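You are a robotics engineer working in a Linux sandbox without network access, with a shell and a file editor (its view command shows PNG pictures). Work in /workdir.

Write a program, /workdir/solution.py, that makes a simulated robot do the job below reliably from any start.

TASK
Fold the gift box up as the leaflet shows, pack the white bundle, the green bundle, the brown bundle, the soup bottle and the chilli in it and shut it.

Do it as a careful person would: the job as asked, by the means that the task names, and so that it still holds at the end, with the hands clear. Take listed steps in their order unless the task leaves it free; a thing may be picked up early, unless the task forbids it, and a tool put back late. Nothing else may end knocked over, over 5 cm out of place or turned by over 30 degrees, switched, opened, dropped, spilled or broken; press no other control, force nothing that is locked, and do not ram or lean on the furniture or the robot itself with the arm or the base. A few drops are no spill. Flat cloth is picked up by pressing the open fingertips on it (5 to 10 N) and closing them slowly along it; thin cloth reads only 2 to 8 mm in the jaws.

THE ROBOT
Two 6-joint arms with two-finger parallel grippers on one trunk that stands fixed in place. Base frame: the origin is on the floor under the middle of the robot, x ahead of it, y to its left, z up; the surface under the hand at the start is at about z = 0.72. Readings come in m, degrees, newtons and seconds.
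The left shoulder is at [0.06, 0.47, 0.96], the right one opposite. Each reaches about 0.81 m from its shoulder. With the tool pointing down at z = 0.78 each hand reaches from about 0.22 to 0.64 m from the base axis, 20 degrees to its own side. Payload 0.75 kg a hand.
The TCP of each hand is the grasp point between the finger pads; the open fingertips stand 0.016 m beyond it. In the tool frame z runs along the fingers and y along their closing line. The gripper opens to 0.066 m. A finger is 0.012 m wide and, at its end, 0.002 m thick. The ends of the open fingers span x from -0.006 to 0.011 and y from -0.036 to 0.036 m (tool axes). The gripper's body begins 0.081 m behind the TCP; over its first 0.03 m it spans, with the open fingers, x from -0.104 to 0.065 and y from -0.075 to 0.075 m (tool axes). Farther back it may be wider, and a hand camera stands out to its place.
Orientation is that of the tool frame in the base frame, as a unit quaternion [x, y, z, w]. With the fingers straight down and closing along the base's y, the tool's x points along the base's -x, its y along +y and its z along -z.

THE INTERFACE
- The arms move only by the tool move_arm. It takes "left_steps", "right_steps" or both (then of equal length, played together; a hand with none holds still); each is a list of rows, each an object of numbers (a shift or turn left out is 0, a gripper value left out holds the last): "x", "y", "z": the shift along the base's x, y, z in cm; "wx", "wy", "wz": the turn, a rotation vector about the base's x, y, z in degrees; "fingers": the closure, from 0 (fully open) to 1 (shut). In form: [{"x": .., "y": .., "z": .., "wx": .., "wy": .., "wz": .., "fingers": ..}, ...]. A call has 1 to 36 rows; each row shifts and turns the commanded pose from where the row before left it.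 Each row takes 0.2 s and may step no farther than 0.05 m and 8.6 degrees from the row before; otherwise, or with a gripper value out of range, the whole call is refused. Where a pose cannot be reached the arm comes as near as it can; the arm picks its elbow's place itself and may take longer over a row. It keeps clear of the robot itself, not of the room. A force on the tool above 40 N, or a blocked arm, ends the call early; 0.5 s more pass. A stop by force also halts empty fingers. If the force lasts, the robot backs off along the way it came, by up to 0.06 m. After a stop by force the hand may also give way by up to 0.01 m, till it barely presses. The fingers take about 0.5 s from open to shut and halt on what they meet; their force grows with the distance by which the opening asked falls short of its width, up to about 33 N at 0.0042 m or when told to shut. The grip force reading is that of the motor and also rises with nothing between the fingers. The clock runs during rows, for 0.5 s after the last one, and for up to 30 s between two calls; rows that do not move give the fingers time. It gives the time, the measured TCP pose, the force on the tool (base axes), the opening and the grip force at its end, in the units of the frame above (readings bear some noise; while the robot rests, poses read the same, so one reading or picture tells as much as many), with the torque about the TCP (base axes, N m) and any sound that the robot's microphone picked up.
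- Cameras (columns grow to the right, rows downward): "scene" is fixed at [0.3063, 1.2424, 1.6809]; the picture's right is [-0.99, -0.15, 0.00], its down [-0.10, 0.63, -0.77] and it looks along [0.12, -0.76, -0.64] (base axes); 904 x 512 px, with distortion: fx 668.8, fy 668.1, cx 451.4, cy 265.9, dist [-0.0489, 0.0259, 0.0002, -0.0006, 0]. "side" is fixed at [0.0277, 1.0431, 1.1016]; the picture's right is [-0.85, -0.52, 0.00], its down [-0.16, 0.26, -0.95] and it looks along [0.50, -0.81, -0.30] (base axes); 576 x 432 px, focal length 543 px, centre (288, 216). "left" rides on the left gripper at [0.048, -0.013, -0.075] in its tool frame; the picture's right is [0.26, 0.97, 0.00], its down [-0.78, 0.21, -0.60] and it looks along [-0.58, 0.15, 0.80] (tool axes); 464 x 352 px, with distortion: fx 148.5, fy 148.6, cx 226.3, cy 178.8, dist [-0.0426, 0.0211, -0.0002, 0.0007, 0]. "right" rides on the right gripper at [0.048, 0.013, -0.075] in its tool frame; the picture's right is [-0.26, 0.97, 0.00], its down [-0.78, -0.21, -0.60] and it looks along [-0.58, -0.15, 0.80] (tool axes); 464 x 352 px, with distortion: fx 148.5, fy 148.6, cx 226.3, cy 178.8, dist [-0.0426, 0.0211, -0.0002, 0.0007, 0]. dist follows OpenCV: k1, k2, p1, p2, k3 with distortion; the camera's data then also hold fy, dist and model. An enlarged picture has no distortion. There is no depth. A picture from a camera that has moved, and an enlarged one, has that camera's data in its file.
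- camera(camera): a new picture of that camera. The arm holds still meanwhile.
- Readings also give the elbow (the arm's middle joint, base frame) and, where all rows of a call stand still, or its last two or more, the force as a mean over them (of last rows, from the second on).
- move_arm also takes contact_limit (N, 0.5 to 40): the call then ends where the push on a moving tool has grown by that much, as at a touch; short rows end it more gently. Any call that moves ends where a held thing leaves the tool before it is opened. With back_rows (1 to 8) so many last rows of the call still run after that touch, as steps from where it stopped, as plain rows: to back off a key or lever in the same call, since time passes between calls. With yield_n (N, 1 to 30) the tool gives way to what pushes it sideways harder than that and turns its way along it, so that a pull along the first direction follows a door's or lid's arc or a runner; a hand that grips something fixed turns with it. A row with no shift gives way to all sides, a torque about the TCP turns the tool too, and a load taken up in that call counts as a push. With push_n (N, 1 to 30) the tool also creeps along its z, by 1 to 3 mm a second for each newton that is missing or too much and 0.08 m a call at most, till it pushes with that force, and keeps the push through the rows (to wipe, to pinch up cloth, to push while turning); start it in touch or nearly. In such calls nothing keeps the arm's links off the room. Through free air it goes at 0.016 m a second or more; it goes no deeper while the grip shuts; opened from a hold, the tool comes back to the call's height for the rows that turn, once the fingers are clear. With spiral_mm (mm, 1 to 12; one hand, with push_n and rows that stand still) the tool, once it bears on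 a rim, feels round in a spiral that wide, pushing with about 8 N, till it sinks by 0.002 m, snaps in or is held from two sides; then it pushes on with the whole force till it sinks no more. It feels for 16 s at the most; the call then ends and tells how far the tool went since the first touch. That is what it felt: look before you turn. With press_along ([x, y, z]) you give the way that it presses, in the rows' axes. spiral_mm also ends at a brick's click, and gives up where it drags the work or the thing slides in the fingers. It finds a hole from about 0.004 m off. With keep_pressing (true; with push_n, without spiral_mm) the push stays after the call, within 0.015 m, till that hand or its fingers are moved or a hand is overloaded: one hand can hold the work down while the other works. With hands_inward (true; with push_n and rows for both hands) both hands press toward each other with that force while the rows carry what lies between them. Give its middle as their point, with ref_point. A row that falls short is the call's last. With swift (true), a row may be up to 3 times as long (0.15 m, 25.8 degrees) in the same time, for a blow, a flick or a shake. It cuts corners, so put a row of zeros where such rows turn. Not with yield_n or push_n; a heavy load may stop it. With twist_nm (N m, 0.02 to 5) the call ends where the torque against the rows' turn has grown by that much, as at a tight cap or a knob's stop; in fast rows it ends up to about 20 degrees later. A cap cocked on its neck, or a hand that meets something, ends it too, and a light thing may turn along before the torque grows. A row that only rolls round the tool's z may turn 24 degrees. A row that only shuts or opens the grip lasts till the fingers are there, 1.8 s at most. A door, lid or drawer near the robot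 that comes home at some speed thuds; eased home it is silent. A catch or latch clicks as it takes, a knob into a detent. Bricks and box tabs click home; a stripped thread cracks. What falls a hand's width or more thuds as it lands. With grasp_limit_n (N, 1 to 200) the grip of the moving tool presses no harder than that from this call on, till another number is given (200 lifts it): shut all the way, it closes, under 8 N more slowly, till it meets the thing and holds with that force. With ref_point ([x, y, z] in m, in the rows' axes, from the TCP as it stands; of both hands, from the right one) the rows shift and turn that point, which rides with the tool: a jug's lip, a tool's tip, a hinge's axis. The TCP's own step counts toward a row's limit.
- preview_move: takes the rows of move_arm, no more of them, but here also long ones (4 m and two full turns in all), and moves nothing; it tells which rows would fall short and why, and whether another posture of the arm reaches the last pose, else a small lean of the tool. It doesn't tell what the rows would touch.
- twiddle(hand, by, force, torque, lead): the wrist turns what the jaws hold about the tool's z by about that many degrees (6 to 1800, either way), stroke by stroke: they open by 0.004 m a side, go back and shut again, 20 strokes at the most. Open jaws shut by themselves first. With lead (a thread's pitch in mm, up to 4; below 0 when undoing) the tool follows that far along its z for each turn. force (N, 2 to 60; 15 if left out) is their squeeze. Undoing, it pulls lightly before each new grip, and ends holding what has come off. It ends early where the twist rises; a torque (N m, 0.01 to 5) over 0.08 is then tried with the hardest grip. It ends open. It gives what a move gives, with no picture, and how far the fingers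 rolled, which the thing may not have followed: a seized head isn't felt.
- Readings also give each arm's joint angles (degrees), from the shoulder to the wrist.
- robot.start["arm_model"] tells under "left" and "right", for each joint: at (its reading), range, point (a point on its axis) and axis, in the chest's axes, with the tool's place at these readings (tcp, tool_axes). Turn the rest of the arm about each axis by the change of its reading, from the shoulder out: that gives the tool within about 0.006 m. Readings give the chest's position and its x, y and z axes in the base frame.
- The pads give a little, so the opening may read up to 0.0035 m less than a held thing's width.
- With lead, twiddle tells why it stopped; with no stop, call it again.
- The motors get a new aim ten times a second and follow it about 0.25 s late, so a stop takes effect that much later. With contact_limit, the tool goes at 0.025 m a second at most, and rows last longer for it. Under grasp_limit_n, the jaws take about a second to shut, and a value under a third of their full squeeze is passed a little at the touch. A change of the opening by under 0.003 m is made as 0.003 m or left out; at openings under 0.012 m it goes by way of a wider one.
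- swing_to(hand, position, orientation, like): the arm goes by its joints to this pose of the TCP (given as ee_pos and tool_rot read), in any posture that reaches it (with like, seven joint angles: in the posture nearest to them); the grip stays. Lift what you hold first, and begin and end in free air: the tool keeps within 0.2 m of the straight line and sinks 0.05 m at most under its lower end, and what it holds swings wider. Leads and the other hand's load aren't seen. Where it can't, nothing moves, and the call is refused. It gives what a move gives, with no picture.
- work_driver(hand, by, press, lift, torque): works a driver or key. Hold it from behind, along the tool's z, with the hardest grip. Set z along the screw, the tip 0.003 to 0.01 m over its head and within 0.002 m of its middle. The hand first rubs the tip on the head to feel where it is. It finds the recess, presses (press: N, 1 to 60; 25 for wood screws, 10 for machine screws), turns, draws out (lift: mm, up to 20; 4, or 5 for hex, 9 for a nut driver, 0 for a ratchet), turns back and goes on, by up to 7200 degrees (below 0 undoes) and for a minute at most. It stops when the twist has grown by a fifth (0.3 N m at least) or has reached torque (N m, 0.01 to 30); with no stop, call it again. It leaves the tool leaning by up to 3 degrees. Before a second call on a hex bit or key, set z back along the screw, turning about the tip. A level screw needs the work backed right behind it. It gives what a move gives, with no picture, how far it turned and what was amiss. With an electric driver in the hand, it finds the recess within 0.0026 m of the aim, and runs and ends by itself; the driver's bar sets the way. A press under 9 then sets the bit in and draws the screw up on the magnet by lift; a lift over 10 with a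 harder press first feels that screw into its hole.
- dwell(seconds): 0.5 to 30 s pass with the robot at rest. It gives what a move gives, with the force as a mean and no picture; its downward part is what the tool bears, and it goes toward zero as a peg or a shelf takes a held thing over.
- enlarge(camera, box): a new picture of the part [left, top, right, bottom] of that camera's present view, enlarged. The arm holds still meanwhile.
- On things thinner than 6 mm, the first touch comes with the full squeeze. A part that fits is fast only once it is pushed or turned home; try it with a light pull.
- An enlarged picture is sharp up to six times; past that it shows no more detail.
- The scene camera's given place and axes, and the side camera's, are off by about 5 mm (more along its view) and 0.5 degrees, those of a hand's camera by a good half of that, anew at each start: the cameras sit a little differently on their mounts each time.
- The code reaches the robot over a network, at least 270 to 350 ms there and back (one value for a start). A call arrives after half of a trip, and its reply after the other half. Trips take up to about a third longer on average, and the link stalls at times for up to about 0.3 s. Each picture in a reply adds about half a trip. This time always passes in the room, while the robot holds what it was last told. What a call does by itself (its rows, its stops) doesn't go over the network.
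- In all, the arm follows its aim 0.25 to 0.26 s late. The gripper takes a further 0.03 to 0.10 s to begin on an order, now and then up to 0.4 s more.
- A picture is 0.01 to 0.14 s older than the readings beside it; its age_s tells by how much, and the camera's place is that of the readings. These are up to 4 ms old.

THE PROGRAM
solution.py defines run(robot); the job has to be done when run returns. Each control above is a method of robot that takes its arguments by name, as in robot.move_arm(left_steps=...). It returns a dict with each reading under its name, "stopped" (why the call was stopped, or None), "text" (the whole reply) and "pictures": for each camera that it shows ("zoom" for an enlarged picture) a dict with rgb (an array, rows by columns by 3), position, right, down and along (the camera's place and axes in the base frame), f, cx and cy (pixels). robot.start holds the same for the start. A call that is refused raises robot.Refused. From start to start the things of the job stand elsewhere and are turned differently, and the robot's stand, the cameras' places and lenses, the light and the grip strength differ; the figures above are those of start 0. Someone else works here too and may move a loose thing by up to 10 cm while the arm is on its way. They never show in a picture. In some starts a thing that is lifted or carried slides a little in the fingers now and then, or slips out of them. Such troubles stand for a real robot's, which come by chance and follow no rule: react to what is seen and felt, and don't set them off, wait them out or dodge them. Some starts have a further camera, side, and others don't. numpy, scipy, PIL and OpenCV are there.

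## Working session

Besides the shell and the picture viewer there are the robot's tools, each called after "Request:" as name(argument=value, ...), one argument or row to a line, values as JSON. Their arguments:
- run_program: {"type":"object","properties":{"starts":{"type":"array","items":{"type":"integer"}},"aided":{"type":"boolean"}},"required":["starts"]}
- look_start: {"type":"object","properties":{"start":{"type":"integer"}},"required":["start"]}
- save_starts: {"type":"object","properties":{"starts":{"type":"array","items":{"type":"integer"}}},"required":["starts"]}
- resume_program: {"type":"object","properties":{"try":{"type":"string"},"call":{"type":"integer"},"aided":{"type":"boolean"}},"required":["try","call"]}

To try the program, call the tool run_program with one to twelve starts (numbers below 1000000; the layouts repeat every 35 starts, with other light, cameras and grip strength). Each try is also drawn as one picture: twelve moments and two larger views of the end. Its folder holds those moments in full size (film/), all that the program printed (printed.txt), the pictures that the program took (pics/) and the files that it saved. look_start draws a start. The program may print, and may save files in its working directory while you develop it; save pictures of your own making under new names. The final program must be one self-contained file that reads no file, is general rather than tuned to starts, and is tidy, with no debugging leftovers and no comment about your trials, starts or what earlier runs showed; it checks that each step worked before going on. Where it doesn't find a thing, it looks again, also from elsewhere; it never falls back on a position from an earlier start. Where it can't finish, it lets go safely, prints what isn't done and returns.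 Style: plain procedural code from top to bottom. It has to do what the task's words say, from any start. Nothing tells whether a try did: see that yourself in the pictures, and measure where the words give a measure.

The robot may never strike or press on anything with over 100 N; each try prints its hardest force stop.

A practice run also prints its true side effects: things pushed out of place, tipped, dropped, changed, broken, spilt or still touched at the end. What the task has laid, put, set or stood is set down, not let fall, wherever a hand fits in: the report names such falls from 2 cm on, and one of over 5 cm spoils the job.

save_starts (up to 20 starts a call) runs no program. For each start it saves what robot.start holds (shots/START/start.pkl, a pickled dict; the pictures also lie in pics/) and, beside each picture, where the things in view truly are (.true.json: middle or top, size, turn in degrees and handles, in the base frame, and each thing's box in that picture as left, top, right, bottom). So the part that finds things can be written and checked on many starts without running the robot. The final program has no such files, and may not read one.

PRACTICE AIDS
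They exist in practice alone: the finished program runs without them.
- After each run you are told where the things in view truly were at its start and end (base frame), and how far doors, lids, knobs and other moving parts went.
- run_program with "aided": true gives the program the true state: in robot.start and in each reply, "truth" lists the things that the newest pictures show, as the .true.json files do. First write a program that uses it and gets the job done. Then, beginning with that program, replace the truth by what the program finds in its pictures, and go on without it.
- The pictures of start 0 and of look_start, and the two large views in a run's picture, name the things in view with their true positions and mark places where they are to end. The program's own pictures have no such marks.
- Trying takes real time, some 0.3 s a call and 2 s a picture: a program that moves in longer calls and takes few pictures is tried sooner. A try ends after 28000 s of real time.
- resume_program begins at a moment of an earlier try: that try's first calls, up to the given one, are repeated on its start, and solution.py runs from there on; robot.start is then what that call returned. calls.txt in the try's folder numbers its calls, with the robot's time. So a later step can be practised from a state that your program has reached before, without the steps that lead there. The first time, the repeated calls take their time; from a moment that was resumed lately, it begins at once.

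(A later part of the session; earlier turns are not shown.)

Request:
run_program(
  starts=[0,1,3,6,9,11,13,16,18,19],
  aided=true,
)

```text
start 0: the program ran to its end; ended at 322 s after 142 calls; force stops 0; side effects: gift noodles is still touched; picture: runs/054_start0/film.png
truly, at the start (base frame, m): gift box middle [0.428, 0.296, 0.721], turned -25.0 degrees; white bundle middle [0.436, -0.002, 0.73], turned -22.0 degrees; gift box inside top [0.429, 0.297, 0.723], turned -25.0 degrees; green bundle middle [0.61, -0.14, 0.73], turned -101.0 degrees; brown bundle middle [0.433, -0.108, 0.73], turned 0.0 degrees; soup bottle middle [0.397, -0.23, 0.732], turned -173.0 degrees; chilli middle [0.51, -0.209, 0.733], turned -7.0 degrees; gift box inner wall middle [0.359, 0.143, 0.721], turned to -0.0 degrees (shut 90.0, open 0.0); gift box wall top middle [0.371, 0.17, 0.721], turned to -0.0 degrees (shut 90.0, open 0.0); gift box front wall middle [0.383, 0.197, 0.721], turned to -0.0 degrees (shut 90.0, open 0.0); gift box right front ear middle [0.5, 0.145, 0.721], turned to -0.0 degrees (shut 90.0, open 0.0); gift box left front ear middle [0.267, 0.251, 0.721], turned to -0.0 degrees (shut 90.0, open 0.0); gift box right side middle [0.545, 0.242, 0.721], turned to 0.0 degrees (shut 90.0, open 0.0); gift box left side middle [0.312, 0.349, 0.721], turned to 0.0 degrees (shut 90.0, open 0.0); gift box back wall middle [0.473, 0.394, 0.721], turned to -0.0 degrees (shut 90.0, open 0.0); gift box right back ear middle [0.589, 0.34, 0.721], turned to 0.0 degrees (shut 90.0, open 0.0)
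truly, at the end (base frame, m): gift box middle [0.428, 0.296, 0.721], turned -25.0 degrees; white bundle middle [0.494, -0.516, 0.73], turned -90.0 degrees; gift box inside top [0.429, 0.297, 0.723], turned -25.0 degrees; green bundle middle [0.455, -0.385, 0.797], turned -180.0 degrees; brown bundle middle [0.374, -0.515, 0.73], turned -90.0 degrees; soup bottle middle [0.315, -0.515, 0.732], turned -90.0 degrees; chilli middle [0.433, -0.518, 0.733], turned -37.0 degrees; gift box left side middle [0.312, 0.349, 0.721], turned to 0.0 degrees (shut 90.0, open 0.0); gift box left back ear middle [0.357, 0.447, 0.721], turned to 0.0 degrees (shut 90.0, open 0.0); gift box back wall middle [0.473, 0.394, 0.721], turned to -0.0 degrees (shut 90.0, open 0.0); gift box left front ear middle [0.267, 0.251, 0.721], turned to -0.0 degrees (shut 90.0, open 0.0); gift box front wall middle [0.383, 0.197, 0.721], turned to -0.0 degrees (shut 90.0, open 0.0); gift box left lid wing middle [0.411, 0.54, 0.721], turned to 0.0 degrees (shut 90.0, open 0.0); gift box wall top middle [0.371, 0.17, 0.721], turned to -0.0 degrees (shut 90.0, open 0.0); gift box lid middle [0.516, 0.488, 0.721], turned to 0.0 degrees (shut 90.0, open 0.0); gift box right side middle [0.545, 0.242, 0.721], turned to 0.0 degrees (shut 90.0, open 0.0)
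truly, parts that move: gift box inner wall turns from 90 (shut) to 0 (open) degrees: -0 at the start, -0 to -0 on the way, -0 at the end; gift box wall top turns from 90 (shut) to 0 (open) degrees: -0 at the start, -0 to -0 on the way, -0 at the end; gift box front wall turns from 90 (shut) to 0 (open) degrees: -0 at the start, -0 to -0 on the way, -0 at the end; gift box right front ear turns from 90 (shut) to 0 (open) degrees: -0 at the start, -0 to -0 on the way, -0 at the end; gift box left front ear turns from 90 (shut) to 0 (open) degrees: -0 at the start, -0 to -0 on the way, -0 at the end; gift box right side turns from 90 (shut) to 0 (open) degrees: 0 at the start, 0 to 0 on the way, 0 at the end; gift box left side turns from 90 (shut) to 0 (open) degrees: 0 at the start, 0 to 0 on the way, 0 at the end; gift box back wall turns from 90 (shut) to 0 (open) degrees: -0 at the start, -0 to -0 on the way, -0 at the end

start 1: the program ran to its end; ended at 440 s after 188 calls; force stops 0; side effects: gift box is still touched; picture: runs/054_start1/film.png
truly, at the start (base frame, m): gift box middle [0.391, 0.119, 0.721], turned 34.0 degrees; white bundle middle [0.344, -0.133, 0.73], turned -35.0 degrees; gift box inside top [0.39, 0.12, 0.723], turned 34.0 degrees; green bundle middle [0.52, -0.347, 0.73], turned 162.0 degrees; brown bundle middle [0.356, -0.35, 0.73], turned -126.0 degrees; soup bottle middle [0.595, -0.113, 0.732], turned -170.0 degrees; chilli middle [0.611, -0.191, 0.733], turned -2.0 degrees; gift box left side middle [0.285, 0.046, 0.721], turned to 0.0 degrees (shut 90.0, open 0.0); gift box left front ear middle [0.346, -0.042, 0.721], turned to -0.0 degrees (shut 90.0, open 0.0); gift box front wall middle [0.452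, 0.029, 0.721], turned to -0.0 degrees (shut 90.0, open 0.0); gift box wall top middle [0.469, 0.005, 0.721], turned to -0.0 degrees (shut 90.0, open 0.0); gift box inner wall middle [0.486, -0.02, 0.721], turned to -0.0 degrees (shut 90.0, open 0.0); gift box left back ear middle [0.225, 0.135, 0.721], turned to 0.0 degrees (shut 90.0, open 0.0); gift box back wall middle [0.33, 0.208, 0.721], turned to -0.0 degrees (shut 90.0, open 0.0); gift box right side middle [0.497, 0.191, 0.721], turned to 0.0 degrees (shut 90.0, open 0.0); gift box right front ear middle [0.557, 0.102, 0.721], turned to -0.0 degrees (shut 90.0, open 0.0)
truly, at the end (base frame, m): gift box middle [0.39, 0.114, 0.721], turned 31.0 degrees; white bundle middle [0.361, -0.519, 0.73], turned -91.0 degrees; gift box inside top [0.389, 0.115, 0.723], turned 31.0 degrees; green bundle middle [0.424, -0.518, 0.73], turned 89.0 degrees; brown bundle middle [0.301, -0.519, 0.73], turned -91.0 degrees; soup bottle middle [0.528, -0.475, 0.732], turned 134.0 degrees; chilli middle [0.483, -0.52, 0.733], turned -32.0 degrees; gift box inner wall middle [0.477, -0.029, 0.722], turned to 0.1 degrees (shut 90.0, open 0.0); gift box wall top middle [0.462, -0.004, 0.722], turned to -0.1 degrees (shut 90.0, open 0.0); gift box front wall middle [0.446, 0.022, 0.722], turned to 0.0 degrees (shut 90.0, open 0.0); gift box back wall middle [0.333, 0.206, 0.721], turned to 0.0 degrees (shut 90.0, open 0.0); gift box right side middle [0.499, 0.181, 0.722], turned to 0.0 degrees (shut 90.0, open 0.0); gift box left side middle [0.281, 0.047, 0.722], turned to 0.0 degrees (shut 90.0, open 0.0); gift box right front ear middle [0.555, 0.089, 0.722], turned to 0.0 degrees (shut 90.0, open 0.0); gift box left front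 ear middle [0.337, -0.045, 0.722], turned to 0.0 degrees (shut 90.0, open 0.0); gift box right back ear middle [0.443, 0.273, 0.722], turned to 0.0 degrees (shut 90.0, open 0.0)
truly, parts that move: gift box left side turns from 90 (shut) to 0 (open) degrees: 0 at the start, 0 to 0 on the way, 0 at the end; gift box left front ear turns from 90 (shut) to 0 (open) degrees: -0 at the start, -0 to -0 on the way, 0 at the end; gift box front wall turns from 90 (shut) to 0 (open) degrees: -0 at the start, -0 to -0 on the way, 0 at the end; gift box wall top turns from 90 (shut) to 0 (open) degrees: -0 at the start, -0.1 to -0 on the way, -0.1 at the end; gift box inner wall turns from 90 (shut) to 0 (open) degrees: -0 at the start, -0 to 0.1 on the way, 0.1 at the end; gift box left back ear turns from 90 (shut) to 0 (open) degrees: 0 at the start, 0 to 0 on the way, 0 at the end; gift box back wall turns from 90 (shut) to 0 (open) degrees: -0 at the start, -0 to -0 on the way, 0 at the end; gift box right side turns from 90 (shut) to 0 (open) degrees: 0 at the start, 0 to 0 on the way, 0 at the end

start 3: the program ran to its end; ended at 886 s after 410 calls; force stops 0; side effects: none; picture: runs/054_start3/film.png
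truly, at the start (base frame, m): gift box middle [0.444, 0.152, 0.721], turned 18.0 degrees; white bundle middle [0.369, -0.107, 0.73], turned 6.0 degrees; gift box inside top [0.443, 0.154, 0.723], turned 18.0 degrees; green bundle middle [0.427, -0.221, 0.73], turned 30.0 degrees; brown bundle middle [0.512, -0.362, 0.73], turned 178.0 degrees; soup bottle middle [0.59, -0.063, 0.732], turned -156.0 degrees; chilli middle [0.703, -0.207, 0.733], turned 43.0 degrees; gift box left side middle [0.322, 0.113, 0.721], turned to 0.0 degrees (shut 90.0, open 0.0); gift box back wall middle [0.411, 0.255, 0.721], turned to -0.0 degrees (shut 90.0, open 0.0); gift box left back ear middle [0.29, 0.216, 0.721], turned to 0.0 degrees (shut 90.0, open 0.0); gift box front wall middle [0.477, 0.049, 0.721], turned to -0.0 degrees (shut 90.0, open 0.0); gift box left front ear middle [0.354, 0.011, 0.721], turned to -0.0 degrees (shut 90.0, open 0.0); gift box wall top middle [0.486, 0.02, 0.721], turned to -0.0 degrees (shut 90.0, open 0.0); gift box inner wall middle [0.495, -0.008, 0.721], turned to -0.0 degrees (shut 90.0, open 0.0); gift box right side middle [0.566, 0.191, 0.721], turned to 0.0 degrees (shut 90.0, open 0.0); gift box right back ear middle [0.534, 0.293, 0.721], turned to 0.0 degrees (shut 90.0, open 0.0)
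truly, at the end (base frame, m): gift box middle [0.389, 0.091, 0.722], turned 13.0 degrees; white bundle middle [0.376, -0.517, 0.73], turned 91.0 degrees; gift box inside top [0.389, 0.093, 0.723], turned 13.0 degrees; green bundle middle [0.318, -0.519, 0.73], turned 90.0 degrees; brown bundle middle [0.512, -0.362, 0.73], turned 178.0 degrees; soup bottle middle [0.436, -0.515, 0.732], turned -90.0 degrees; chilli middle [0.493, -0.515, 0.733], turned 100.0 degrees; gift box back wall middle [0.365, 0.197, 0.722], turned to -0.0 degrees (shut 90.0, open 0.0); gift box left side middle [0.264, 0.063, 0.722], turned to 0.0 degrees (shut 90.0, open 0.0); gift box right side middle [0.514, 0.119, 0.722], turned to 0.0 degrees (shut 90.0, open 0.0); gift box left back ear middle [0.241, 0.168, 0.722], turned to 0.0 degrees (shut 90.0, open 0.0); gift box front wall middle [0.413, -0.015, 0.722], turned to 0.0 degrees (shut 90.0, open 0.0); gift box right back ear middle [0.49, 0.224, 0.722], turned to 0.0 degrees (shut 90.0, open 0.0); gift box wall top middle [0.419, -0.044, 0.722], turned to -0.1 degrees (shut 90.0, open 0.0); gift box lid middle [0.343, 0.297, 0.721], turned to 0.0 degrees (shut 90.0, open 0.0); gift box left front ear middle [0.288, -0.042, 0.722], turned to 0.0 degrees (shut 90.0, open 0.0)
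truly, parts that move: gift box left side turns from 90 (shut) to 0 (open) degrees: 0 at the start, 0 to 0 on the way, 0 at the end; gift box back wall turns from 90 (shut) to 0 (open) degrees: -0 at the start, -0 to -0 on the way, -0 at the end; gift box left back ear turns from 90 (shut) to 0 (open) degrees: 0 at the start, 0 to 0 on the way, 0 at the end; gift box front wall turns from 90 (shut) to 0 (open) degrees: -0 at the start, -0 to -0 on the way, 0 at the end; gift box left front ear turns from 90 (shut) to 0 (open) degrees: -0 at the start, -0 to -0 on the way, 0 at the end; gift box wall top turns from 90 (shut) to 0 (open) degrees: -0 at the start, -0.1 to -0 on the way, -0.1 at the end; gift box inner wall turns from 90 (shut) to 0 (open) degrees: -0 at the start, -0 to 0.1 on the way, 0.1 at the end; gift box right side turns from 90 (shut) to 0 (open) degrees: 0 at the start, 0 to 0 on the way, 0 at the end

start 6: the program ran to its end; ended at 753 s after 368 calls; force stops 0; side effects: none; picture: runs/054_start6/film.png
truly, at the start (base frame, m): gift box middle [0.362, 0.225, 0.721], turned 11.0 degrees; white bundle middle [0.358, -0.005, 0.73], turned -174.0 degrees; gift box inside top [0.362, 0.227, 0.723], turned 11.0 degrees; green bundle middle [0.661, -0.142, 0.73], turned -67.0 degrees; brown bundle middle [0.318, -0.183, 0.73], turned 136.0 degrees; soup bottle middle [0.479, -0.271, 0.732], turned -27.0 degrees; chilli middle [0.432, -0.08, 0.733], turned 82.0 degrees; gift box front wall middle [0.382, 0.119, 0.721], turned to -0.0 degrees (shut 90.0, open 0.0); gift box wall top middle [0.387, 0.089, 0.721], turned to -0.0 degrees (shut 90.0, open 0.0); gift box left front ear middle [0.256, 0.096, 0.721],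 turned to -0.0 degrees (shut 90.0, open 0.0); gift box inner wall middle [0.393, 0.06, 0.721], turned to -0.0 degrees (shut 90.0, open 0.0); gift box left side middle [0.236, 0.202, 0.721], turned to 0.0 degrees (shut 90.0, open 0.0); gift box right front ear middle [0.507, 0.143, 0.721], turned to -0.0 degrees (shut 90.0, open 0.0); gift box right side middle [0.488, 0.248, 0.721], turned to 0.0 degrees (shut 90.0, open 0.0); gift box back wall middle [0.342, 0.331, 0.721], turned to -0.0 degrees (shut 90.0, open 0.0); gift box left back ear middle [0.216, 0.307, 0.721], turned to 0.0 degrees (shut 90.0, open 0.0)
truly, at the end (base frame, m): gift box middle [0.392, 0.085, 0.722], turned 9.0 degrees; white bundle middle [0.483, -0.518, 0.73], turned -90.0 degrees; gift box inside top [0.392, 0.087, 0.723], turned 9.0 degrees; green bundle middle [0.36, -0.4, 0.731], turned -45.0 degrees; brown bundle middle [0.302, -0.516, 0.73], turned 90.0 degrees; soup bottle middle [0.362, -0.515, 0.732], turned -90.0 degrees; chilli middle [0.423, -0.516, 0.733], turned 52.0 degrees; gift box back wall middle [0.374, 0.192, 0.721], turned to -0.0 degrees (shut 90.0, open 0.0); gift box right side middle [0.518, 0.106, 0.722], turned to 0.0 degrees (shut 90.0, open 0.0); gift box left side middle [0.266, 0.064, 0.722], turned to 0.0 degrees (shut 90.0, open 0.0); gift box front wall middle [0.41, -0.022, 0.722], turned to 0.0 degrees (shut 90.0, open 0.0); gift box right back ear middle [0.501, 0.212, 0.722], turned to 0.0 degrees (shut 90.0, open 0.0); gift box left back ear middle [0.248, 0.17, 0.722], turned to 0.1 degrees (shut 90.0, open 0.0); gift box wall top middle [0.415, -0.051, 0.722], turned to -0.1 degrees (shut 90.0, open 0.0); gift box lid middle [0.357, 0.294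, 0.721], turned to 0.0 degrees (shut 90.0, open 0.0); gift box right front ear middle [0.536, 0.0, 0.722], turned to 0.0 degrees (shut 90.0, open 0.0)
truly, parts that move: gift box front wall turns from 90 (shut) to 0 (open) degrees: -0 at the start, -0 to -0 on the way, 0 at the end; gift box wall top turns from 90 (shut) to 0 (open) degrees: -0 at the start, -0.1 to -0 on the way, -0.1 at the end; gift box left front ear turns from 90 (shut) to 0 (open) degrees: -0 at the start, -0 to -0 on the way, 0 at the end; gift box inner wall turns from 90 (shut) to 0 (open) degrees: -0 at the start, -0 to 0.1 on the way, 0.1 at the end; gift box left side turns from 90 (shut) to 0 (open) degrees: 0 at the start, 0 to 0 on the way, 0 at the end; gift box right front ear turns from 90 (shut) to 0 (open) degrees: -0 at the start, -0 to -0 on the way, 0 at the end; gift box right side turns from 90 (shut) to 0 (open) degrees: 0 at the start, 0 to 0 on the way, 0 at the end; gift box back wall turns from 90 (shut) to 0 (open) degrees: -0 at the start, -0 to -0 on the way, -0 at the end

start 9: the program ran to its end; ended at 734 s after 340 calls; force stops 0; side effects: none; picture: runs/054_start9/film.png
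truly, at the start (base frame, m): gift box middle [0.399, 0.111, 0.721], turned 15.0 degrees; white bundle middle [0.467, -0.145, 0.73], turned -7.0 degrees; gift box inside top [0.398, 0.113, 0.723], turned 15.0 degrees; green bundle middle [0.341, -0.219, 0.73], turned -3.0 degrees; brown bundle middle [0.313, -0.306, 0.73], turned 2.0 degrees; soup bottle middle [0.552, -0.236, 0.732], turned 88.0 degrees; chilli middle [0.517, -0.355, 0.733], turned 4.0 degrees; gift box left front ear middle [0.303, -0.026, 0.721], turned to -0.0 degrees (shut 90.0, open 0.0); gift box left side middle [0.275, 0.078, 0.721], turned to 0.0 degrees (shut 90.0, open 0.0); gift box front wall middle [0.427, 0.007, 0.721], turned to -0.0 degrees (shut 90.0, open 0.0); gift box wall top middle [0.435, -0.022, 0.721], turned to -0.0 degrees (shut 90.0, open 0.0); gift box inner wall middle [0.442, -0.05, 0.721], turned to -0.0 degrees (shut 90.0, open 0.0); gift box left back ear middle [0.247, 0.182, 0.721], turned to 0.0 degrees (shut 90.0, open 0.0); gift box back wall middle [0.37, 0.216, 0.721], turned to -0.0 degrees (shut 90.0, open 0.0); gift box right front ear middle [0.55, 0.041, 0.721], turned to -0.0 degrees (shut 90.0, open 0.0); gift box right side middle [0.522, 0.145, 0.721], turned to 0.0 degrees (shut 90.0, open 0.0)
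truly, at the end (base frame, m): gift box middle [0.398, 0.073, 0.722], turned 12.0 degrees; white bundle middle [0.368, -0.516, 0.73], turned -91.0 degrees; gift box inside top [0.397, 0.075, 0.723], turned 12.0 degrees; green bundle middle [0.309, -0.517, 0.73], turned -90.0 degrees; brown bundle middle [0.313, -0.306, 0.73], turned 2.0 degrees; soup bottle middle [0.43, -0.519, 0.732], turned 90.0 degrees; chilli middle [0.517, -0.355, 0.733], turned 4.0 degrees; gift box back wall middle [0.375, 0.179, 0.722], turned to -0.0 degrees (shut 90.0, open 0.0); gift box right side middle [0.523, 0.1, 0.722], turned to 0.0 degrees (shut 90.0, open 0.0); gift box left side middle [0.272, 0.046, 0.722], turned to 0.0 degrees (shut 90.0, open 0.0); gift box front wall middle [0.42, -0.033, 0.722], turned to 0.0 degrees (shut 90.0, open 0.0); gift box right back ear middle [0.5, 0.205, 0.722], turned to 0.0 degrees (shut 90.0, open 0.0); gift box left back ear middle [0.25, 0.152, 0.722], turned to 0.0 degrees (shut 90.0, open 0.0); gift box wall top middle [0.427, -0.062, 0.722], turned to -0.1 degrees (shut 90.0, open 0.0); gift box lid middle [0.353, 0.28, 0.721], turned to -0.0 degrees (shut 90.0, open 0.0); gift box right front ear middle [0.545, -0.005, 0.722], turned to 0.0 degrees (shut 90.0, open 0.0)
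truly, parts that move: gift box left front ear turns from 90 (shut) to 0 (open) degrees: -0 at the start, -0 to -0 on the way, 0 at the end; gift box left side turns from 90 (shut) to 0 (open) degrees: 0 at the start, 0 to 0 on the way, 0 at the end; gift box front wall turns from 90 (shut) to 0 (open) degrees: -0 at the start, -0 to -0 on the way, 0 at the end; gift box wall top turns from 90 (shut) to 0 (open) degrees: -0 at the start, -0.1 to -0 on the way, -0.1 at the end; gift box inner wall turns from 90 (shut) to 0 (open) degrees: -0 at the start, -0 to 0.1 on the way, 0.1 at the end; gift box left back ear turns from 90 (shut) to 0 (open) degrees: 0 at the start, 0 to 0 on the way, 0 at the end; gift box back wall turns from 90 (shut) to 0 (open) degrees: -0 at the start, -0 to -0 on the way, -0 at the end; gift box right front ear turns from 90 (shut) to 0 (open) degrees: -0 at the start, -0 to -0 on the way, 0 at the end

start 11: the program ran to its end; ended at 725 s after 339 calls; force stops 0; side effects: none; picture: runs/054_start11/film.png
truly, at the start (base frame, m): gift box middle [0.418, 0.134, 0.721], turned -30.0 degrees; white bundle middle [0.46, -0.124, 0.73], turned -3.0 degrees; gift box inside top [0.419, 0.136, 0.723], turned -30.0 degrees; green bundle middle [0.512, -0.406, 0.73], turned 12.0 degrees; brown bundle middle [0.364, -0.271, 0.73], turned -141.0 degrees; soup bottle middle [0.599, -0.291, 0.732], turned -38.0 degrees; chilli middle [0.546, -0.189, 0.733], turned -116.0 degrees; gift box front wall middle [0.364, 0.04, 0.721], turned to -0.0 degrees (shut 90.0, open 0.0); gift box wall top middle [0.349, 0.014, 0.721], turned to -0.0 degrees (shut 90.0, open 0.0); gift box right side middle [0.529, 0.071, 0.721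], turned to 0.0 degrees (shut 90.0, open 0.0); gift box left side middle [0.306, 0.198, 0.721], turned to 0.0 degrees (shut 90.0, open 0.0); gift box back wall middle [0.471, 0.229, 0.721], turned to -0.0 degrees (shut 90.0, open 0.0); gift box inner wall middle [0.335, -0.011, 0.721], turned to -0.0 degrees (shut 90.0, open 0.0); gift box right front ear middle [0.476, -0.022, 0.721], turned to -0.0 degrees (shut 90.0, open 0.0); gift box left front ear middle [0.253, 0.104, 0.721], turned to -0.0 degrees (shut 90.0, open 0.0); gift box right back ear middle [0.582, 0.165, 0.721], turned to 0.0 degrees (shut 90.0, open 0.0)
truly, at the end (base frame, m): gift box middle [0.415, 0.089, 0.722], turned -10.0 degrees; white bundle middle [0.363, -0.52, 0.73], turned -91.0 degrees; gift box inside top [0.416, 0.09, 0.723], turned -10.0 degrees; green bundle middle [0.512, -0.406, 0.73], turned 12.0 degrees; brown bundle middle [0.303, -0.519, 0.73], turned -91.0 degrees; soup bottle middle [0.599, -0.291, 0.732], turned -38.0 degrees; chilli middle [0.423, -0.52, 0.733], turned -146.0 degrees; gift box back wall middle [0.434, 0.195, 0.722], turned to 0.0 degrees (shut 90.0, open 0.0); gift box right side middle [0.542, 0.067, 0.722], turned to 0.0 degrees (shut 90.0, open 0.0); gift box left side middle [0.289, 0.111, 0.722], turned to 0.0 degrees (shut 90.0, open 0.0); gift box front wall middle [0.397, -0.018, 0.722], turned to 0.0 degrees (shut 90.0, open 0.0); gift box right back ear middle [0.56, 0.173, 0.722], turned to 0.0 degrees (shut 90.0, open 0.0); gift box left back ear middle [0.308, 0.217, 0.722], turned to 0.0 degrees (shut 90.0, open 0.0); gift box wall top middle [0.392, -0.047, 0.722], turned to -0.1 degrees (shut 90.0, open 0.0); gift box lid middle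 [0.451, 0.297, 0.722], turned to -0.0 degrees (shut 90.0, open 0.0); gift box right front ear middle [0.523, -0.039, 0.722], turned to 0.0 degrees (shut 90.0, open 0.0)
truly, parts that move: gift box front wall turns from 90 (shut) to 0 (open) degrees: -0 at the start, -0 to -0 on the way, 0 at the end; gift box wall top turns from 90 (shut) to 0 (open) degrees: -0 at the start, -0.2 to -0 on the way, -0.1 at the end; gift box right side turns from 90 (shut) to 0 (open) degrees: 0 at the start, 0 to 0 on the way, 0 at the end; gift box left side turns from 90 (shut) to 0 (open) degrees: 0 at the start, 0 to 0 on the way, 0 at the end; gift box back wall turns from 90 (shut) to 0 (open) degrees: -0 at the start, -0 to -0 on the way, 0 at the end; gift box inner wall turns from 90 (shut) to 0 (open) degrees: -0 at the start, -0 to 0.2 on the way, 0.1 at the end; gift box right front ear turns from 90 (shut) to 0 (open) degrees: -0 at the start, -0 to -0 on the way, 0 at the end; gift box left front ear turns from 90 (shut) to 0 (open) degrees: -0 at the start, -0 to -0 on the way, 0 at the end

start 13: the program ran to its end; ended at 792 s after 371 calls; force stops 0; side effects: none; picture: runs/054_start13/film.png
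truly, at the start (base frame, m): gift box middle [0.381, 0.266, 0.721], turned 14.0 degrees; white bundle middle [0.307, -0.016, 0.73], turned 3.0 degrees; gift box inside top [0.381, 0.268, 0.723], turned 14.0 degrees; green bundle middle [0.351, -0.13, 0.73], turned 13.0 degrees; brown bundle middle [0.518, -0.241, 0.73], turned 20.0 degrees; soup bottle middle [0.581, -0.023, 0.732], turned -36.0 degrees; chilli middle [0.517, -0.121, 0.733], turned -148.0 degrees; gift box front wall middle [0.407, 0.161, 0.721], turned to -0.0 degrees (shut 90.0, open 0.0); gift box wall top middle [0.414, 0.132, 0.721], turned to -0.0 degrees (shut 90.0, open 0.0); gift box inner wall middle [0.421, 0.103, 0.721], turned to -0.0 degrees (shut 90.0, open 0.0); gift box left front ear middle [0.282, 0.132, 0.721], turned to -0.0 degrees (shut 90.0, open 0.0); gift box left side middle [0.257, 0.236, 0.721], turned to 0.0 degrees (shut 90.0, open 0.0); gift box right front ear middle [0.531, 0.192, 0.721], turned to -0.0 degrees (shut 90.0, open 0.0); gift box right side middle [0.506, 0.296, 0.721], turned to 0.0 degrees (shut 90.0, open 0.0); gift box back wall middle [0.356, 0.371, 0.721], turned to -0.0 degrees (shut 90.0, open 0.0); gift box left back ear middle [0.232, 0.341, 0.721], turned to 0.0 degrees (shut 90.0, open 0.0)
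truly, at the end (base frame, m): gift box middle [0.391, 0.088, 0.722], turned 11.0 degrees; white bundle middle [0.37, -0.513, 0.73], turned 91.0 degrees; gift box inside top [0.39, 0.09, 0.723], turned 11.0 degrees; green bundle middle [0.311, -0.514, 0.73], turned 90.0 degrees; brown bundle middle [0.431, -0.514, 0.73], turned 90.0 degrees; soup bottle middle [0.537, -0.461, 0.732], turned -45.0 degrees; chilli middle [0.491, -0.51, 0.733], turned 150.0 degrees; gift box back wall middle [0.37, 0.194, 0.721], turned to -0.0 degrees (shut 90.0, open 0.0); gift box left side middle [0.265, 0.064, 0.722], turned to 0.0 degrees (shut 90.0, open 0.0); gift box right side middle [0.516, 0.112, 0.722], turned to 0.0 degrees (shut 90.0, open 0.0); gift box front wall middle [0.411, -0.018, 0.722], turned to 0.0 degrees (shut 90.0, open 0.0); gift box left back ear middle [0.245, 0.169, 0.722], turned to 0.2 degrees (shut 90.0, open 0.0); gift box right back ear middle [0.496, 0.218, 0.722], turned to 0.0 degrees (shut 90.0, open 0.0); gift box wall top middle [0.417, -0.048, 0.722], turned to -0.1 degrees (shut 90.0, open 0.0); gift box lid middle [0.351, 0.295, 0.721], turned to 0.0 degrees (shut 90.0, open 0.0); gift box left front ear middle [0.285, -0.042, 0.722], turned to 0.0 degrees (shut 90.0, open 0.0)
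truly, parts that move: gift box front wall turns from 90 (shut) to 0 (open) degrees: -0 at the start, -0 to -0 on the way, 0 at the end; gift box wall top turns from 90 (shut) to 0 (open) degrees: -0 at the start, -0.1 to -0 on the way, -0.1 at the end; gift box inner wall turns from 90 (shut) to 0 (open) degrees: -0 at the start, -0 to 0.1 on the way, 0.1 at the end; gift box left front ear turns from 90 (shut) to 0 (open) degrees: -0 at the start, -0 to -0 on the way, 0 at the end; gift box left side turns from 90 (shut) to 0 (open) degrees: 0 at the start, 0 to 0 on the way, 0 at the end; gift box right front ear turns from 90 (shut) to 0 (open) degrees: -0 at the start, -0 to -0 on the way, 0 at the end; gift box right side turns from 90 (shut) to 0 (open) degrees: 0 at the start, 0 to 0 on the way, 0 at the end; gift box back wall turns from 90 (shut) to 0 (open) degrees: -0 at the start, -0 to -0 on the way, -0 at the end

start 16: the program ran to its end; ended at 786 s after 367 calls; force stops 0; side effects: none; picture: runs/054_start16/film.png
truly, at the start (base frame, m): gift box middle [0.383, 0.34, 0.721], turned 12.0 degrees; white bundle middle [0.361, 0.064, 0.73], turned 19.0 degrees; gift box inside top [0.382, 0.341, 0.723], turned 12.0 degrees; green bundle middle [0.329, -0.133, 0.73], turned -118.0 degrees; brown bundle middle [0.502, -0.109, 0.73], turned -118.0 degrees; soup bottle middle [0.514, 0.054, 0.732], turned 25.0 degrees; chilli middle [0.556, 0.129, 0.733], turned 54.0 degrees; gift box right side middle [0.508, 0.366, 0.721], turned to 0.0 degrees (shut 90.0, open 0.0); gift box right back ear middle [0.486, 0.471, 0.721], turned to 0.0 degrees (shut 90.0, open 0.0); gift box back wall middle [0.361, 0.446, 0.721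], turned to -0.0 degrees (shut 90.0, open 0.0); leaflet middle [0.687, 0.416, 0.853], turned -80.0 degrees; gift box right front ear middle [0.53, 0.261, 0.721], turned to -0.0 degrees (shut 90.0, open 0.0); gift box front wall middle [0.405, 0.234, 0.721], turned to -0.0 degrees (shut 90.0, open 0.0); gift box wall top middle [0.411, 0.204, 0.721], turned to -0.0 degrees (shut 90.0, open 0.0); gift box right lid wing middle [0.454, 0.574, 0.721], turned to 0.0 degrees (shut 90.0, open 0.0); gift box inner wall middle [0.417, 0.176, 0.721], turned to -0.0 degrees (shut 90.0, open 0.0)
truly, at the end (base frame, m): gift box middle [0.39, 0.078, 0.722], turned 8.0 degrees; white bundle middle [0.429, -0.526, 0.73], turned 90.0 degrees; gift box inside top [0.39, 0.079, 0.723], turned 8.0 degrees; green bundle middle [0.311, -0.521, 0.73], turned -91.0 degrees; brown bundle middle [0.37, -0.522, 0.73], turned -90.0 degrees; soup bottle middle [0.491, -0.518, 0.732], turned -90.0 degrees; chilli middle [0.537, -0.448, 0.733], turned -51.0 degrees; gift box back wall middle [0.375, 0.185, 0.722], turned to -0.0 degrees (shut 90.0, open 0.0); gift box right side middle [0.517, 0.096, 0.722], turned to 0.0 degrees (shut 90.0, open 0.0); gift box left side middle [0.264, 0.059, 0.722], turned to 0.0 degrees (shut 90.0, open 0.0); gift box front wall middle [0.406, -0.03, 0.722], turned to 0.0 degrees (shut 90.0, open 0.0); gift box right back ear middle [0.502, 0.202, 0.722], turned to 0.1 degrees (shut 90.0, open 0.0); gift box left back ear middle [0.248, 0.166, 0.722], turned to 0.1 degrees (shut 90.0, open 0.0); gift box wall top middle [0.41, -0.059, 0.722], turned to -0.1 degrees (shut 90.0, open 0.0); gift box lid middle [0.36, 0.287, 0.721], turned to -0.0 degrees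 (shut 90.0, open 0.0); gift box right front ear middle [0.533, -0.011, 0.722], turned to 0.0 degrees (shut 90.0, open 0.0)
truly, parts that move: gift box right side turns from 90 (shut) to 0 (open) degrees: 0 at the start, 0 to 0 on the way, 0 at the end; gift box right back ear turns from 90 (shut) to 0 (open) degrees: 0 at the start, 0 to 0.1 on the way, 0.1 at the end; gift box back wall turns from 90 (shut) to 0 (open) degrees: -0 at the start, -0 to -0 on the way, -0 at the end; gift box right front ear turns from 90 (shut) to 0 (open) degrees: -0 at the start, -0 to 0.1 on the way, 0 at the end; gift box front wall turns from 90 (shut) to 0 (open) degrees: -0 at the start, -0 to -0 on the way, 0 at the end; gift box wall top turns from 90 (shut) to 0 (open) degrees: -0 at the start, -0.1 to -0 on the way, -0.1 at the end; gift box right lid wing turns from 90 (shut) to 0 (open) degrees: 0 at the start, 0 to 0 on the way, 0 at the end; gift box inner wall turns from 90 (shut) to 0 (open) degrees: -0 at the start, -0 to 0.1 on the way, 0.1 at the end

start 18: the program ran to its end; ended at 761 s after 347 calls; force stops 0; side effects: none; picture: runs/054_start18/film.png
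truly, at the start (base frame, m): gift box middle [0.366, 0.159, 0.721], turned 23.0 degrees; white bundle middle [0.544, -0.19, 0.73], turned 97.0 degrees; gift box inside top [0.365, 0.16, 0.723], turned 23.0 degrees; green bundle middle [0.352, -0.169, 0.73], turned -40.0 degrees; brown bundle middle [0.381, -0.38, 0.73], turned 87.0 degrees; soup bottle middle [0.466, -0.219, 0.732], turned -100.0 degrees; chilli middle [0.521, -0.347, 0.733], turned -7.0 degrees; gift box front wall middle [0.409, 0.059, 0.721], turned to -0.0 degrees (shut 90.0, open 0.0); gift box left front ear middle [0.291, 0.009, 0.721], turned to -0.0 degrees (shut 90.0, open 0.0); gift box wall top middle [0.42, 0.032, 0.721], turned to -0.0 degrees (shut 90.0, open 0.0); gift box inner wall middle [0.432, 0.005, 0.721], turned to -0.0 degrees (shut 90.0, open 0.0); gift box left side middle [0.248, 0.108, 0.721], turned to 0.0 degrees (shut 90.0, open 0.0); gift box right front ear middle [0.526, 0.11, 0.721], turned to -0.0 degrees (shut 90.0, open 0.0); gift box left back ear middle [0.206, 0.207, 0.721], turned to 0.0 degrees (shut 90.0, open 0.0); gift box right side middle [0.484, 0.209, 0.721], turned to 0.0 degrees (shut 90.0, open 0.0); gift box back wall middle [0.324, 0.258, 0.721], turned to -0.0 degrees (shut 90.0, open 0.0)
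truly, at the end (base frame, m): gift box middle [0.393, 0.075, 0.722], turned 16.0 degrees; white bundle middle [0.495, -0.512, 0.73], turned 90.0 degrees; gift box inside top [0.392, 0.076, 0.723], turned 16.0 degrees; green bundle middle [0.314, -0.511, 0.73], turned -90.0 degrees; brown bundle middle [0.381, -0.38, 0.73], turned 87.0 degrees; soup bottle middle [0.405, -0.514, 0.732], turned -179.0 degrees; chilli middle [0.521, -0.347, 0.733], turned -7.0 degrees; gift box back wall middle [0.364, 0.179, 0.721], turned to -0.0 degrees (shut 90.0, open 0.0); gift box right side middle [0.516, 0.109, 0.722], turned to 0.0 degrees (shut 90.0, open 0.0); gift box left side middle [0.269, 0.04, 0.722], turned to 0.0 degrees (shut 90.0, open 0.0); gift box front wall middle [0.422, -0.03, 0.722], turned to 0.0 degrees (shut 90.0, open 0.0); gift box right back ear middle [0.487, 0.213, 0.722], turned to 0.0 degrees (shut 90.0, open 0.0); gift box left back ear middle [0.241, 0.144, 0.722], turned to 0.0 degrees (shut 90.0, open 0.0); gift box wall top middle [0.43, -0.058, 0.722], turned to -0.1 degrees (shut 90.0, open 0.0); gift box lid middle [0.336, 0.278, 0.721], turned to -0.0 degrees (shut 90.0, open 0.0); gift box right front ear middle [0.545, 0.006, 0.722], turned to 0.0 degrees (shut 90.0, open 0.0)
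truly, parts that move: gift box front wall turns from 90 (shut) to 0 (open) degrees: -0 at the start, -0 to -0 on the way, 0 at the end; gift box left front ear turns from 90 (shut) to 0 (open) degrees: -0 at the start, -0 to -0 on the way, 0 at the end; gift box wall top turns from 90 (shut) to 0 (open) degrees: -0 at the start, -0.1 to -0 on the way, -0.1 at the end; gift box inner wall turns from 90 (shut) to 0 (open) degrees: -0 at the start, -0 to 0.1 on the way, 0.1 at the end; gift box left side turns from 90 (shut) to 0 (open) degrees: 0 at the start, 0 to 0 on the way, 0 at the end; gift box right front ear turns from 90 (shut) to 0 (open) degrees: -0 at the start, -0 to -0 on the way, 0 at the end; gift box left back ear turns from 90 (shut) to 0 (open) degrees: 0 at the start, 0 to 0 on the way, 0 at the end; gift box right side turns from 90 (shut) to 0 (open) degrees: 0 at the start, 0 to 0 on the way, 0 at the end

start 19: the program ran to its end; ended at 777 s after 364 calls; force stops 0; side effects: none; picture: runs/054_start19/film.png
truly, at the start (base frame, m): gift box middle [0.35, 0.23, 0.721], turned 16.0 degrees; white bundle middle [0.394, -0.033, 0.73], turned 17.0 degrees; gift box inside top [0.35, 0.232, 0.723], turned 16.0 degrees; green bundle middle [0.362, -0.106, 0.73], turned -4.0 degrees; brown bundle middle [0.402, -0.234, 0.73], turned 57.0 degrees; soup bottle middle [0.586, 0.027, 0.732], turned -14.0 degrees; chilli middle [0.52, -0.135, 0.733], turned 33.0 degrees; gift box front wall middle [0.38, 0.126, 0.721], turned to -0.0 degrees (shut 90.0, open 0.0); gift box wall top middle [0.388, 0.097, 0.721], turned to -0.0 degrees (shut 90.0, open 0.0); gift box right side middle [0.473, 0.266, 0.721], turned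 to 0.0 degrees (shut 90.0, open 0.0); gift box left side middle [0.227, 0.195, 0.721], turned to 0.0 degrees (shut 90.0, open 0.0); gift box back wall middle [0.32, 0.334, 0.721], turned to -0.0 degrees (shut 90.0, open 0.0); gift box inner wall middle [0.396, 0.069, 0.721], turned to -0.0 degrees (shut 90.0, open 0.0); gift box right front ear middle [0.503, 0.162, 0.721], turned to -0.0 degrees (shut 90.0, open 0.0); gift box left front ear middle [0.257, 0.092, 0.721], turned to -0.0 degrees (shut 90.0, open 0.0); gift box right back ear middle [0.444, 0.369, 0.721], turned to 0.0 degrees (shut 90.0, open 0.0)
truly, at the end (base frame, m): gift box middle [0.405, 0.063, 0.722], turned 13.0 degrees; white bundle middle [0.424, -0.526, 0.73], turned 90.0 degrees; gift box inside top [0.404, 0.065, 0.723], turned 13.0 degrees; green bundle middle [0.363, -0.522, 0.73], turned -90.0 degrees; brown bundle middle [0.304, -0.525, 0.73], turned 90.0 degrees; soup bottle middle [0.53, -0.479, 0.732], turned -46.0 degrees; chilli middle [0.486, -0.524, 0.733], turned -118.0 degrees; gift box back wall middle [0.381, 0.169, 0.722], turned to -0.0 degrees (shut 90.0, open 0.0); gift box right side middle [0.53, 0.091, 0.722], turned to 0.0 degrees (shut 90.0, open 0.0); gift box left side middle [0.28, 0.035, 0.722], turned to 0.0 degrees (shut 90.0, open 0.0); gift box right back ear middle [0.506, 0.196, 0.722], turned to 0.0 degrees (shut 90.0, open 0.0); gift box left back ear middle [0.256, 0.14, 0.722], turned to 0.0 degrees (shut 90.0, open 0.0); gift box front wall middle [0.429, -0.043, 0.722], turned to 0.0 degrees (shut 90.0, open 0.0); gift box lid middle [0.358, 0.269, 0.721], turned to 0.0 degrees (shut 90.0, open 0.0); gift box wall top middle [0.435, -0.072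, 0.722], turned to -0.1 degrees (shut 90.0, open 0.0); gift box right front ear middle [0.553, -0.014, 0.722], turned to 0.0 degrees (shut 90.0, open 0.0)
truly, parts that move: gift box front wall turns from 90 (shut) to 0 (open) degrees: -0 at the start, -0 to -0 on the way, 0 at the end; gift box wall top turns from 90 (shut) to 0 (open) degrees: -0 at the start, -0.1 to -0 on the way, -0.1 at the end; gift box right side turns from 90 (shut) to 0 (open) degrees: 0 at the start, 0 to 0 on the way, 0 at the end; gift box left side turns from 90 (shut) to 0 (open) degrees: 0 at the start, 0 to 0 on the way, 0 at the end; gift box back wall turns from 90 (shut) to 0 (open) degrees: -0 at the start, -0 to -0 on the way, -0 at the end; gift box inner wall turns from 90 (shut) to 0 (open) degrees: -0 at the start, -0 to 0.1 on the way, 0.1 at the end; gift box right front ear turns from 90 (shut) to 0 (open) degrees: -0 at the start, -0 to -0 on the way, 0 at the end; gift box left front ear turns from 90 (shut) to 0 (open) degrees: -0 at the start, -0 to -0 on the way, 0 at the end
```

```bash
cd /workdir; for d in runs/054_*; do echo "$d $(tail -1 $d/out.txt | cut -c1-250)"; done
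```

```text
runs/054_start0 FAIL 142 Trouble('the right arm cannot reach where it has to go') steps:1504 clear_table:1003 bring:986 set_down:936 move:277 require:25 
runs/054_start1 FAIL 188 Trouble('the right arm cannot reach where it has to go') steps:1504 raise_sides:1188 slide:1063 hold:1022 wrapped:1457 work:283 move:277 require:25 
runs/054_start11 FAIL 339 Trouble("the box can't be slid into place") steps:1504 raise_sides:1188 slide:1070 [415,89,-10,t0]
runs/054_start13 FAIL 371 Trouble("the box can't be slid into place") steps:1504 raise_sides:1188 slide:1070 
runs/054_start16 FAIL 367 Trouble("the box can't be slid into place") steps:1504 raise_sides:1188 slide:1070 [390,78,8,t0]
runs/054_start18 FAIL 347 Trouble("the box can't be slid into place") steps:1504 raise_sides:1188 slide:1070 
runs/054_start19 FAIL 364 Trouble("the box can't be slid into place") steps:1504 raise_sides:1188 slide:1070 
runs/054_start3 FAIL 410 Trouble("the box can't be slid into place") steps:1504 raise_sides:1188 slide:1070 
runs/054_start6 FAIL 368 Trouble("the box can't be slid into place") steps:1504 raise_sides:1188 slide:1070 
runs/054_start9 FAIL 340 Trouble("the box can't be slid into place") steps:1504 raise_sides:1188 slide:1070 [398,73,12,t0]
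```

```bash
cd /workdir; sed -n '/== raise_sides/,$p' runs/054_start9/out.txt | head -24 | cut -c1-150;  sed -n '/== raise_sides/,$p' runs/054_start16/out.txt | head -10 | cut -c1-150; tail -5 runs/054_start0/out.txt | cut -c1-200; grep -h " cal " runs/054_*/out.txt | cut -c1-120
```

```text
== raise_sides 146 t369
149 slide:5 see l 165/0.96 [ 0.6 -0.1  0.5] 
152 hold:2 see l 163/0.96 [1.  0.7 0.1] 
154 hold:4 L(1 23 8.5) e(1 -2 6) f(1 -1 -7) w0.0 [401,110,15,t0]
155 hold:5 L(2 22 8.7) e(0 -1 1) f(0 0 -11) w0.0 [401,109,15,t0]
156 drag:7 L(-11 -2 8.9) e(1 1 0) f(-1 -2 -9) w0.0 [395,84,15,t0]
157 drag:9 L(-11 -3 8.8) e(1 1 0) f(-1 -3 -10) w0.0 [395,83,15,t0]
158 drag:10 L(-11 -4 8.8) e(0 -1 1) f(0 0 -1) w0.0 [395,82,15,t0]
162 slide:5 see l 156/0.97 [ 1.3 -0.8 -0.2] 
165 hold:2 see l 164/0.98 [ 1.2 -1.  -0. ] 
167 hold:4 L(1 22 8.8) e(1 -3 6) f(1 -2 -7) w0.0 [397,80,15,t0]
168 hold:5 L(1 21 8.7) e(0 0 1) f(0 -1 -22) w0.0 [398,80,15,t0]
171 hold:2 see r 164/1.00 [-0.6 -1.5  0. ] 
173 hold:4 R(1 -165 6.2) e(1 0 3) f(1 1 -3) w0.0 
174 hold:5 R(1 -164 5.7) e(0 0 1) f(1 1 -11) w0.0 
175 drag:7 R(-34 -163 6.0) e(-2 -1 0) f(0 2 -11) w0.0 [397,79,14,t0]
176 drag:9 R(-34 -162 5.8) e(-4 -2 0) f(1 3 -12) w0.0 
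177 drag:10 R(-34 -162 5.9) e(0 0 1) f(1 1 -2) w0.0 
183 slide:5 see l 159/0.95 [1.1 0.1 0.4] 
186 hold:2 see l 158/0.90 [ 1.8 -0.9  0.5] 
188 hold:4 L(1 21 8.9) e(1 -4 6) f(0 -1 -6) w0.0 [399,77,14,t0]
189 hold:5 L(1 21 9.0) e(0 0 1) f(0 -1 -22) w0.0 
192 hold:2 see r 160/0.96 [-1.1 -0.7  0.7] 
194 hold:4 R(2 -165 6.0) e(2 0 3) f(1 1 -3) w0.0 
== raise_sides 173 t421
176 slide:5 see l 164/0.97 [-0.6 -1.3  0.2] 
179 hold:2 see l 167/0.97 [-0.8 -2.   0.3] 
181 hold:4 L(-1 24 5.7) e(-1 -1 3) f(1 -1 -6) w0.0 [383,339,12,t0]
182 hold:5 L(-1 24 5.5) e(0 0 1) f(0 0 -11) w0.0 
183 drag:7 L(-39 -229 6.6) e(3 2 1) f(-1 -3 -10) w0.0 [397,90,9,t0]
184 drag:9 L(-40 -231 6.5) e(5 2 1) f(-1 -4 -10) w0.0 [397,87,9,t0]
185 drag:10 L(-40 -232 6.7) e(0 -1 1) f(0 0 -2) w0.0 [397,86,9,t0]
189 slide:5 see l 171/0.98 [ 2.5 -0.9  0.7] 
192 hold:2 see l 165/0.96 [2.1 0.9 0.5] 
133 look_at_t:4 spot white bundle [-8.2 -2.6 -0.5] 0.30@8
133 plan right green bundle [ 604. -141.   78.] [ 78. -30.   0.] [ 460. -385.    0.]
136 look_at_t:4 spot green bundle [-5.2 -0.1 -0.5] 0.23@8
140 take:9 R(344 -316 13.4) e(0 4 4) f(-1 -2 -1) w22.4 
FAIL 142 Trouble('the right arm cannot reach where it has to go') steps:1504 clear_table:1003 bring:986 set_down:936 move:277 require:25 
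39 cal 0.9 [6, 6] [429.7 295.6 -25. ] [ 1.7 -0.4  0. ] [-0.  -1.2  2.1] [ 2.3 -0.4 -1.9]
39 cal 0.7 [6, 6] [391.7 120.3  35.1] [0.7 1.3 0. ] [-0.8 -0.9 -0.1] [-1.4 -1.5  0.2]
39 cal 1.7 [6, 6] [419.1 135.7 -29.2] [1.1 1.7 0. ] [ 2.4  1.2 -1.8] [-3.1 -1.8  6.3]
39 cal 1.1 [6, 6] [389.1 260.3  13. ] [ 8.1 -5.7  0. ] [ 1.9  1.4 -0.6] [-0.9  1.2 -0.3]
39 cal 1.0 [6, 6] [382.2 345.1  12.1] [-0.8  5.1  0. ] [-0.3  1.6  1.4] [-3.1 -1.5  4.9]
39 cal 1.0 [6, 6] [369.9 157.   22.6] [ 3.9 -2.   0. ] [ 3.3  1.4 -2.8] [ 1.1 -3.  -0.4]
39 cal 1.5 [6, 6] [350.7 234.7  16.5] [0.7 4.7 0. ] [-0.1  1.5  0. ] [ 0.6  0.2 -0.8]
39 cal 1.1 [6, 6] [451.6 144.4  16.9] [ 7.6 -7.6  0. ] [5.5 1.2 1.8] [ 1.  -3.2 -0.4]
39 cal 1.7 [6, 6] [369.4 224.3  10.4] [ 7.4 -0.7  0. ] [ 2.6 -0.8 -5.4] [-1.1 -0.3 -0.3]
39 cal 0.9 [6, 6] [402.1 112.3  15.4] [3.1 1.3 0. ] [ 0.3 -2.4 -3.7] [ 0.7 -2.2 -1.9]
```

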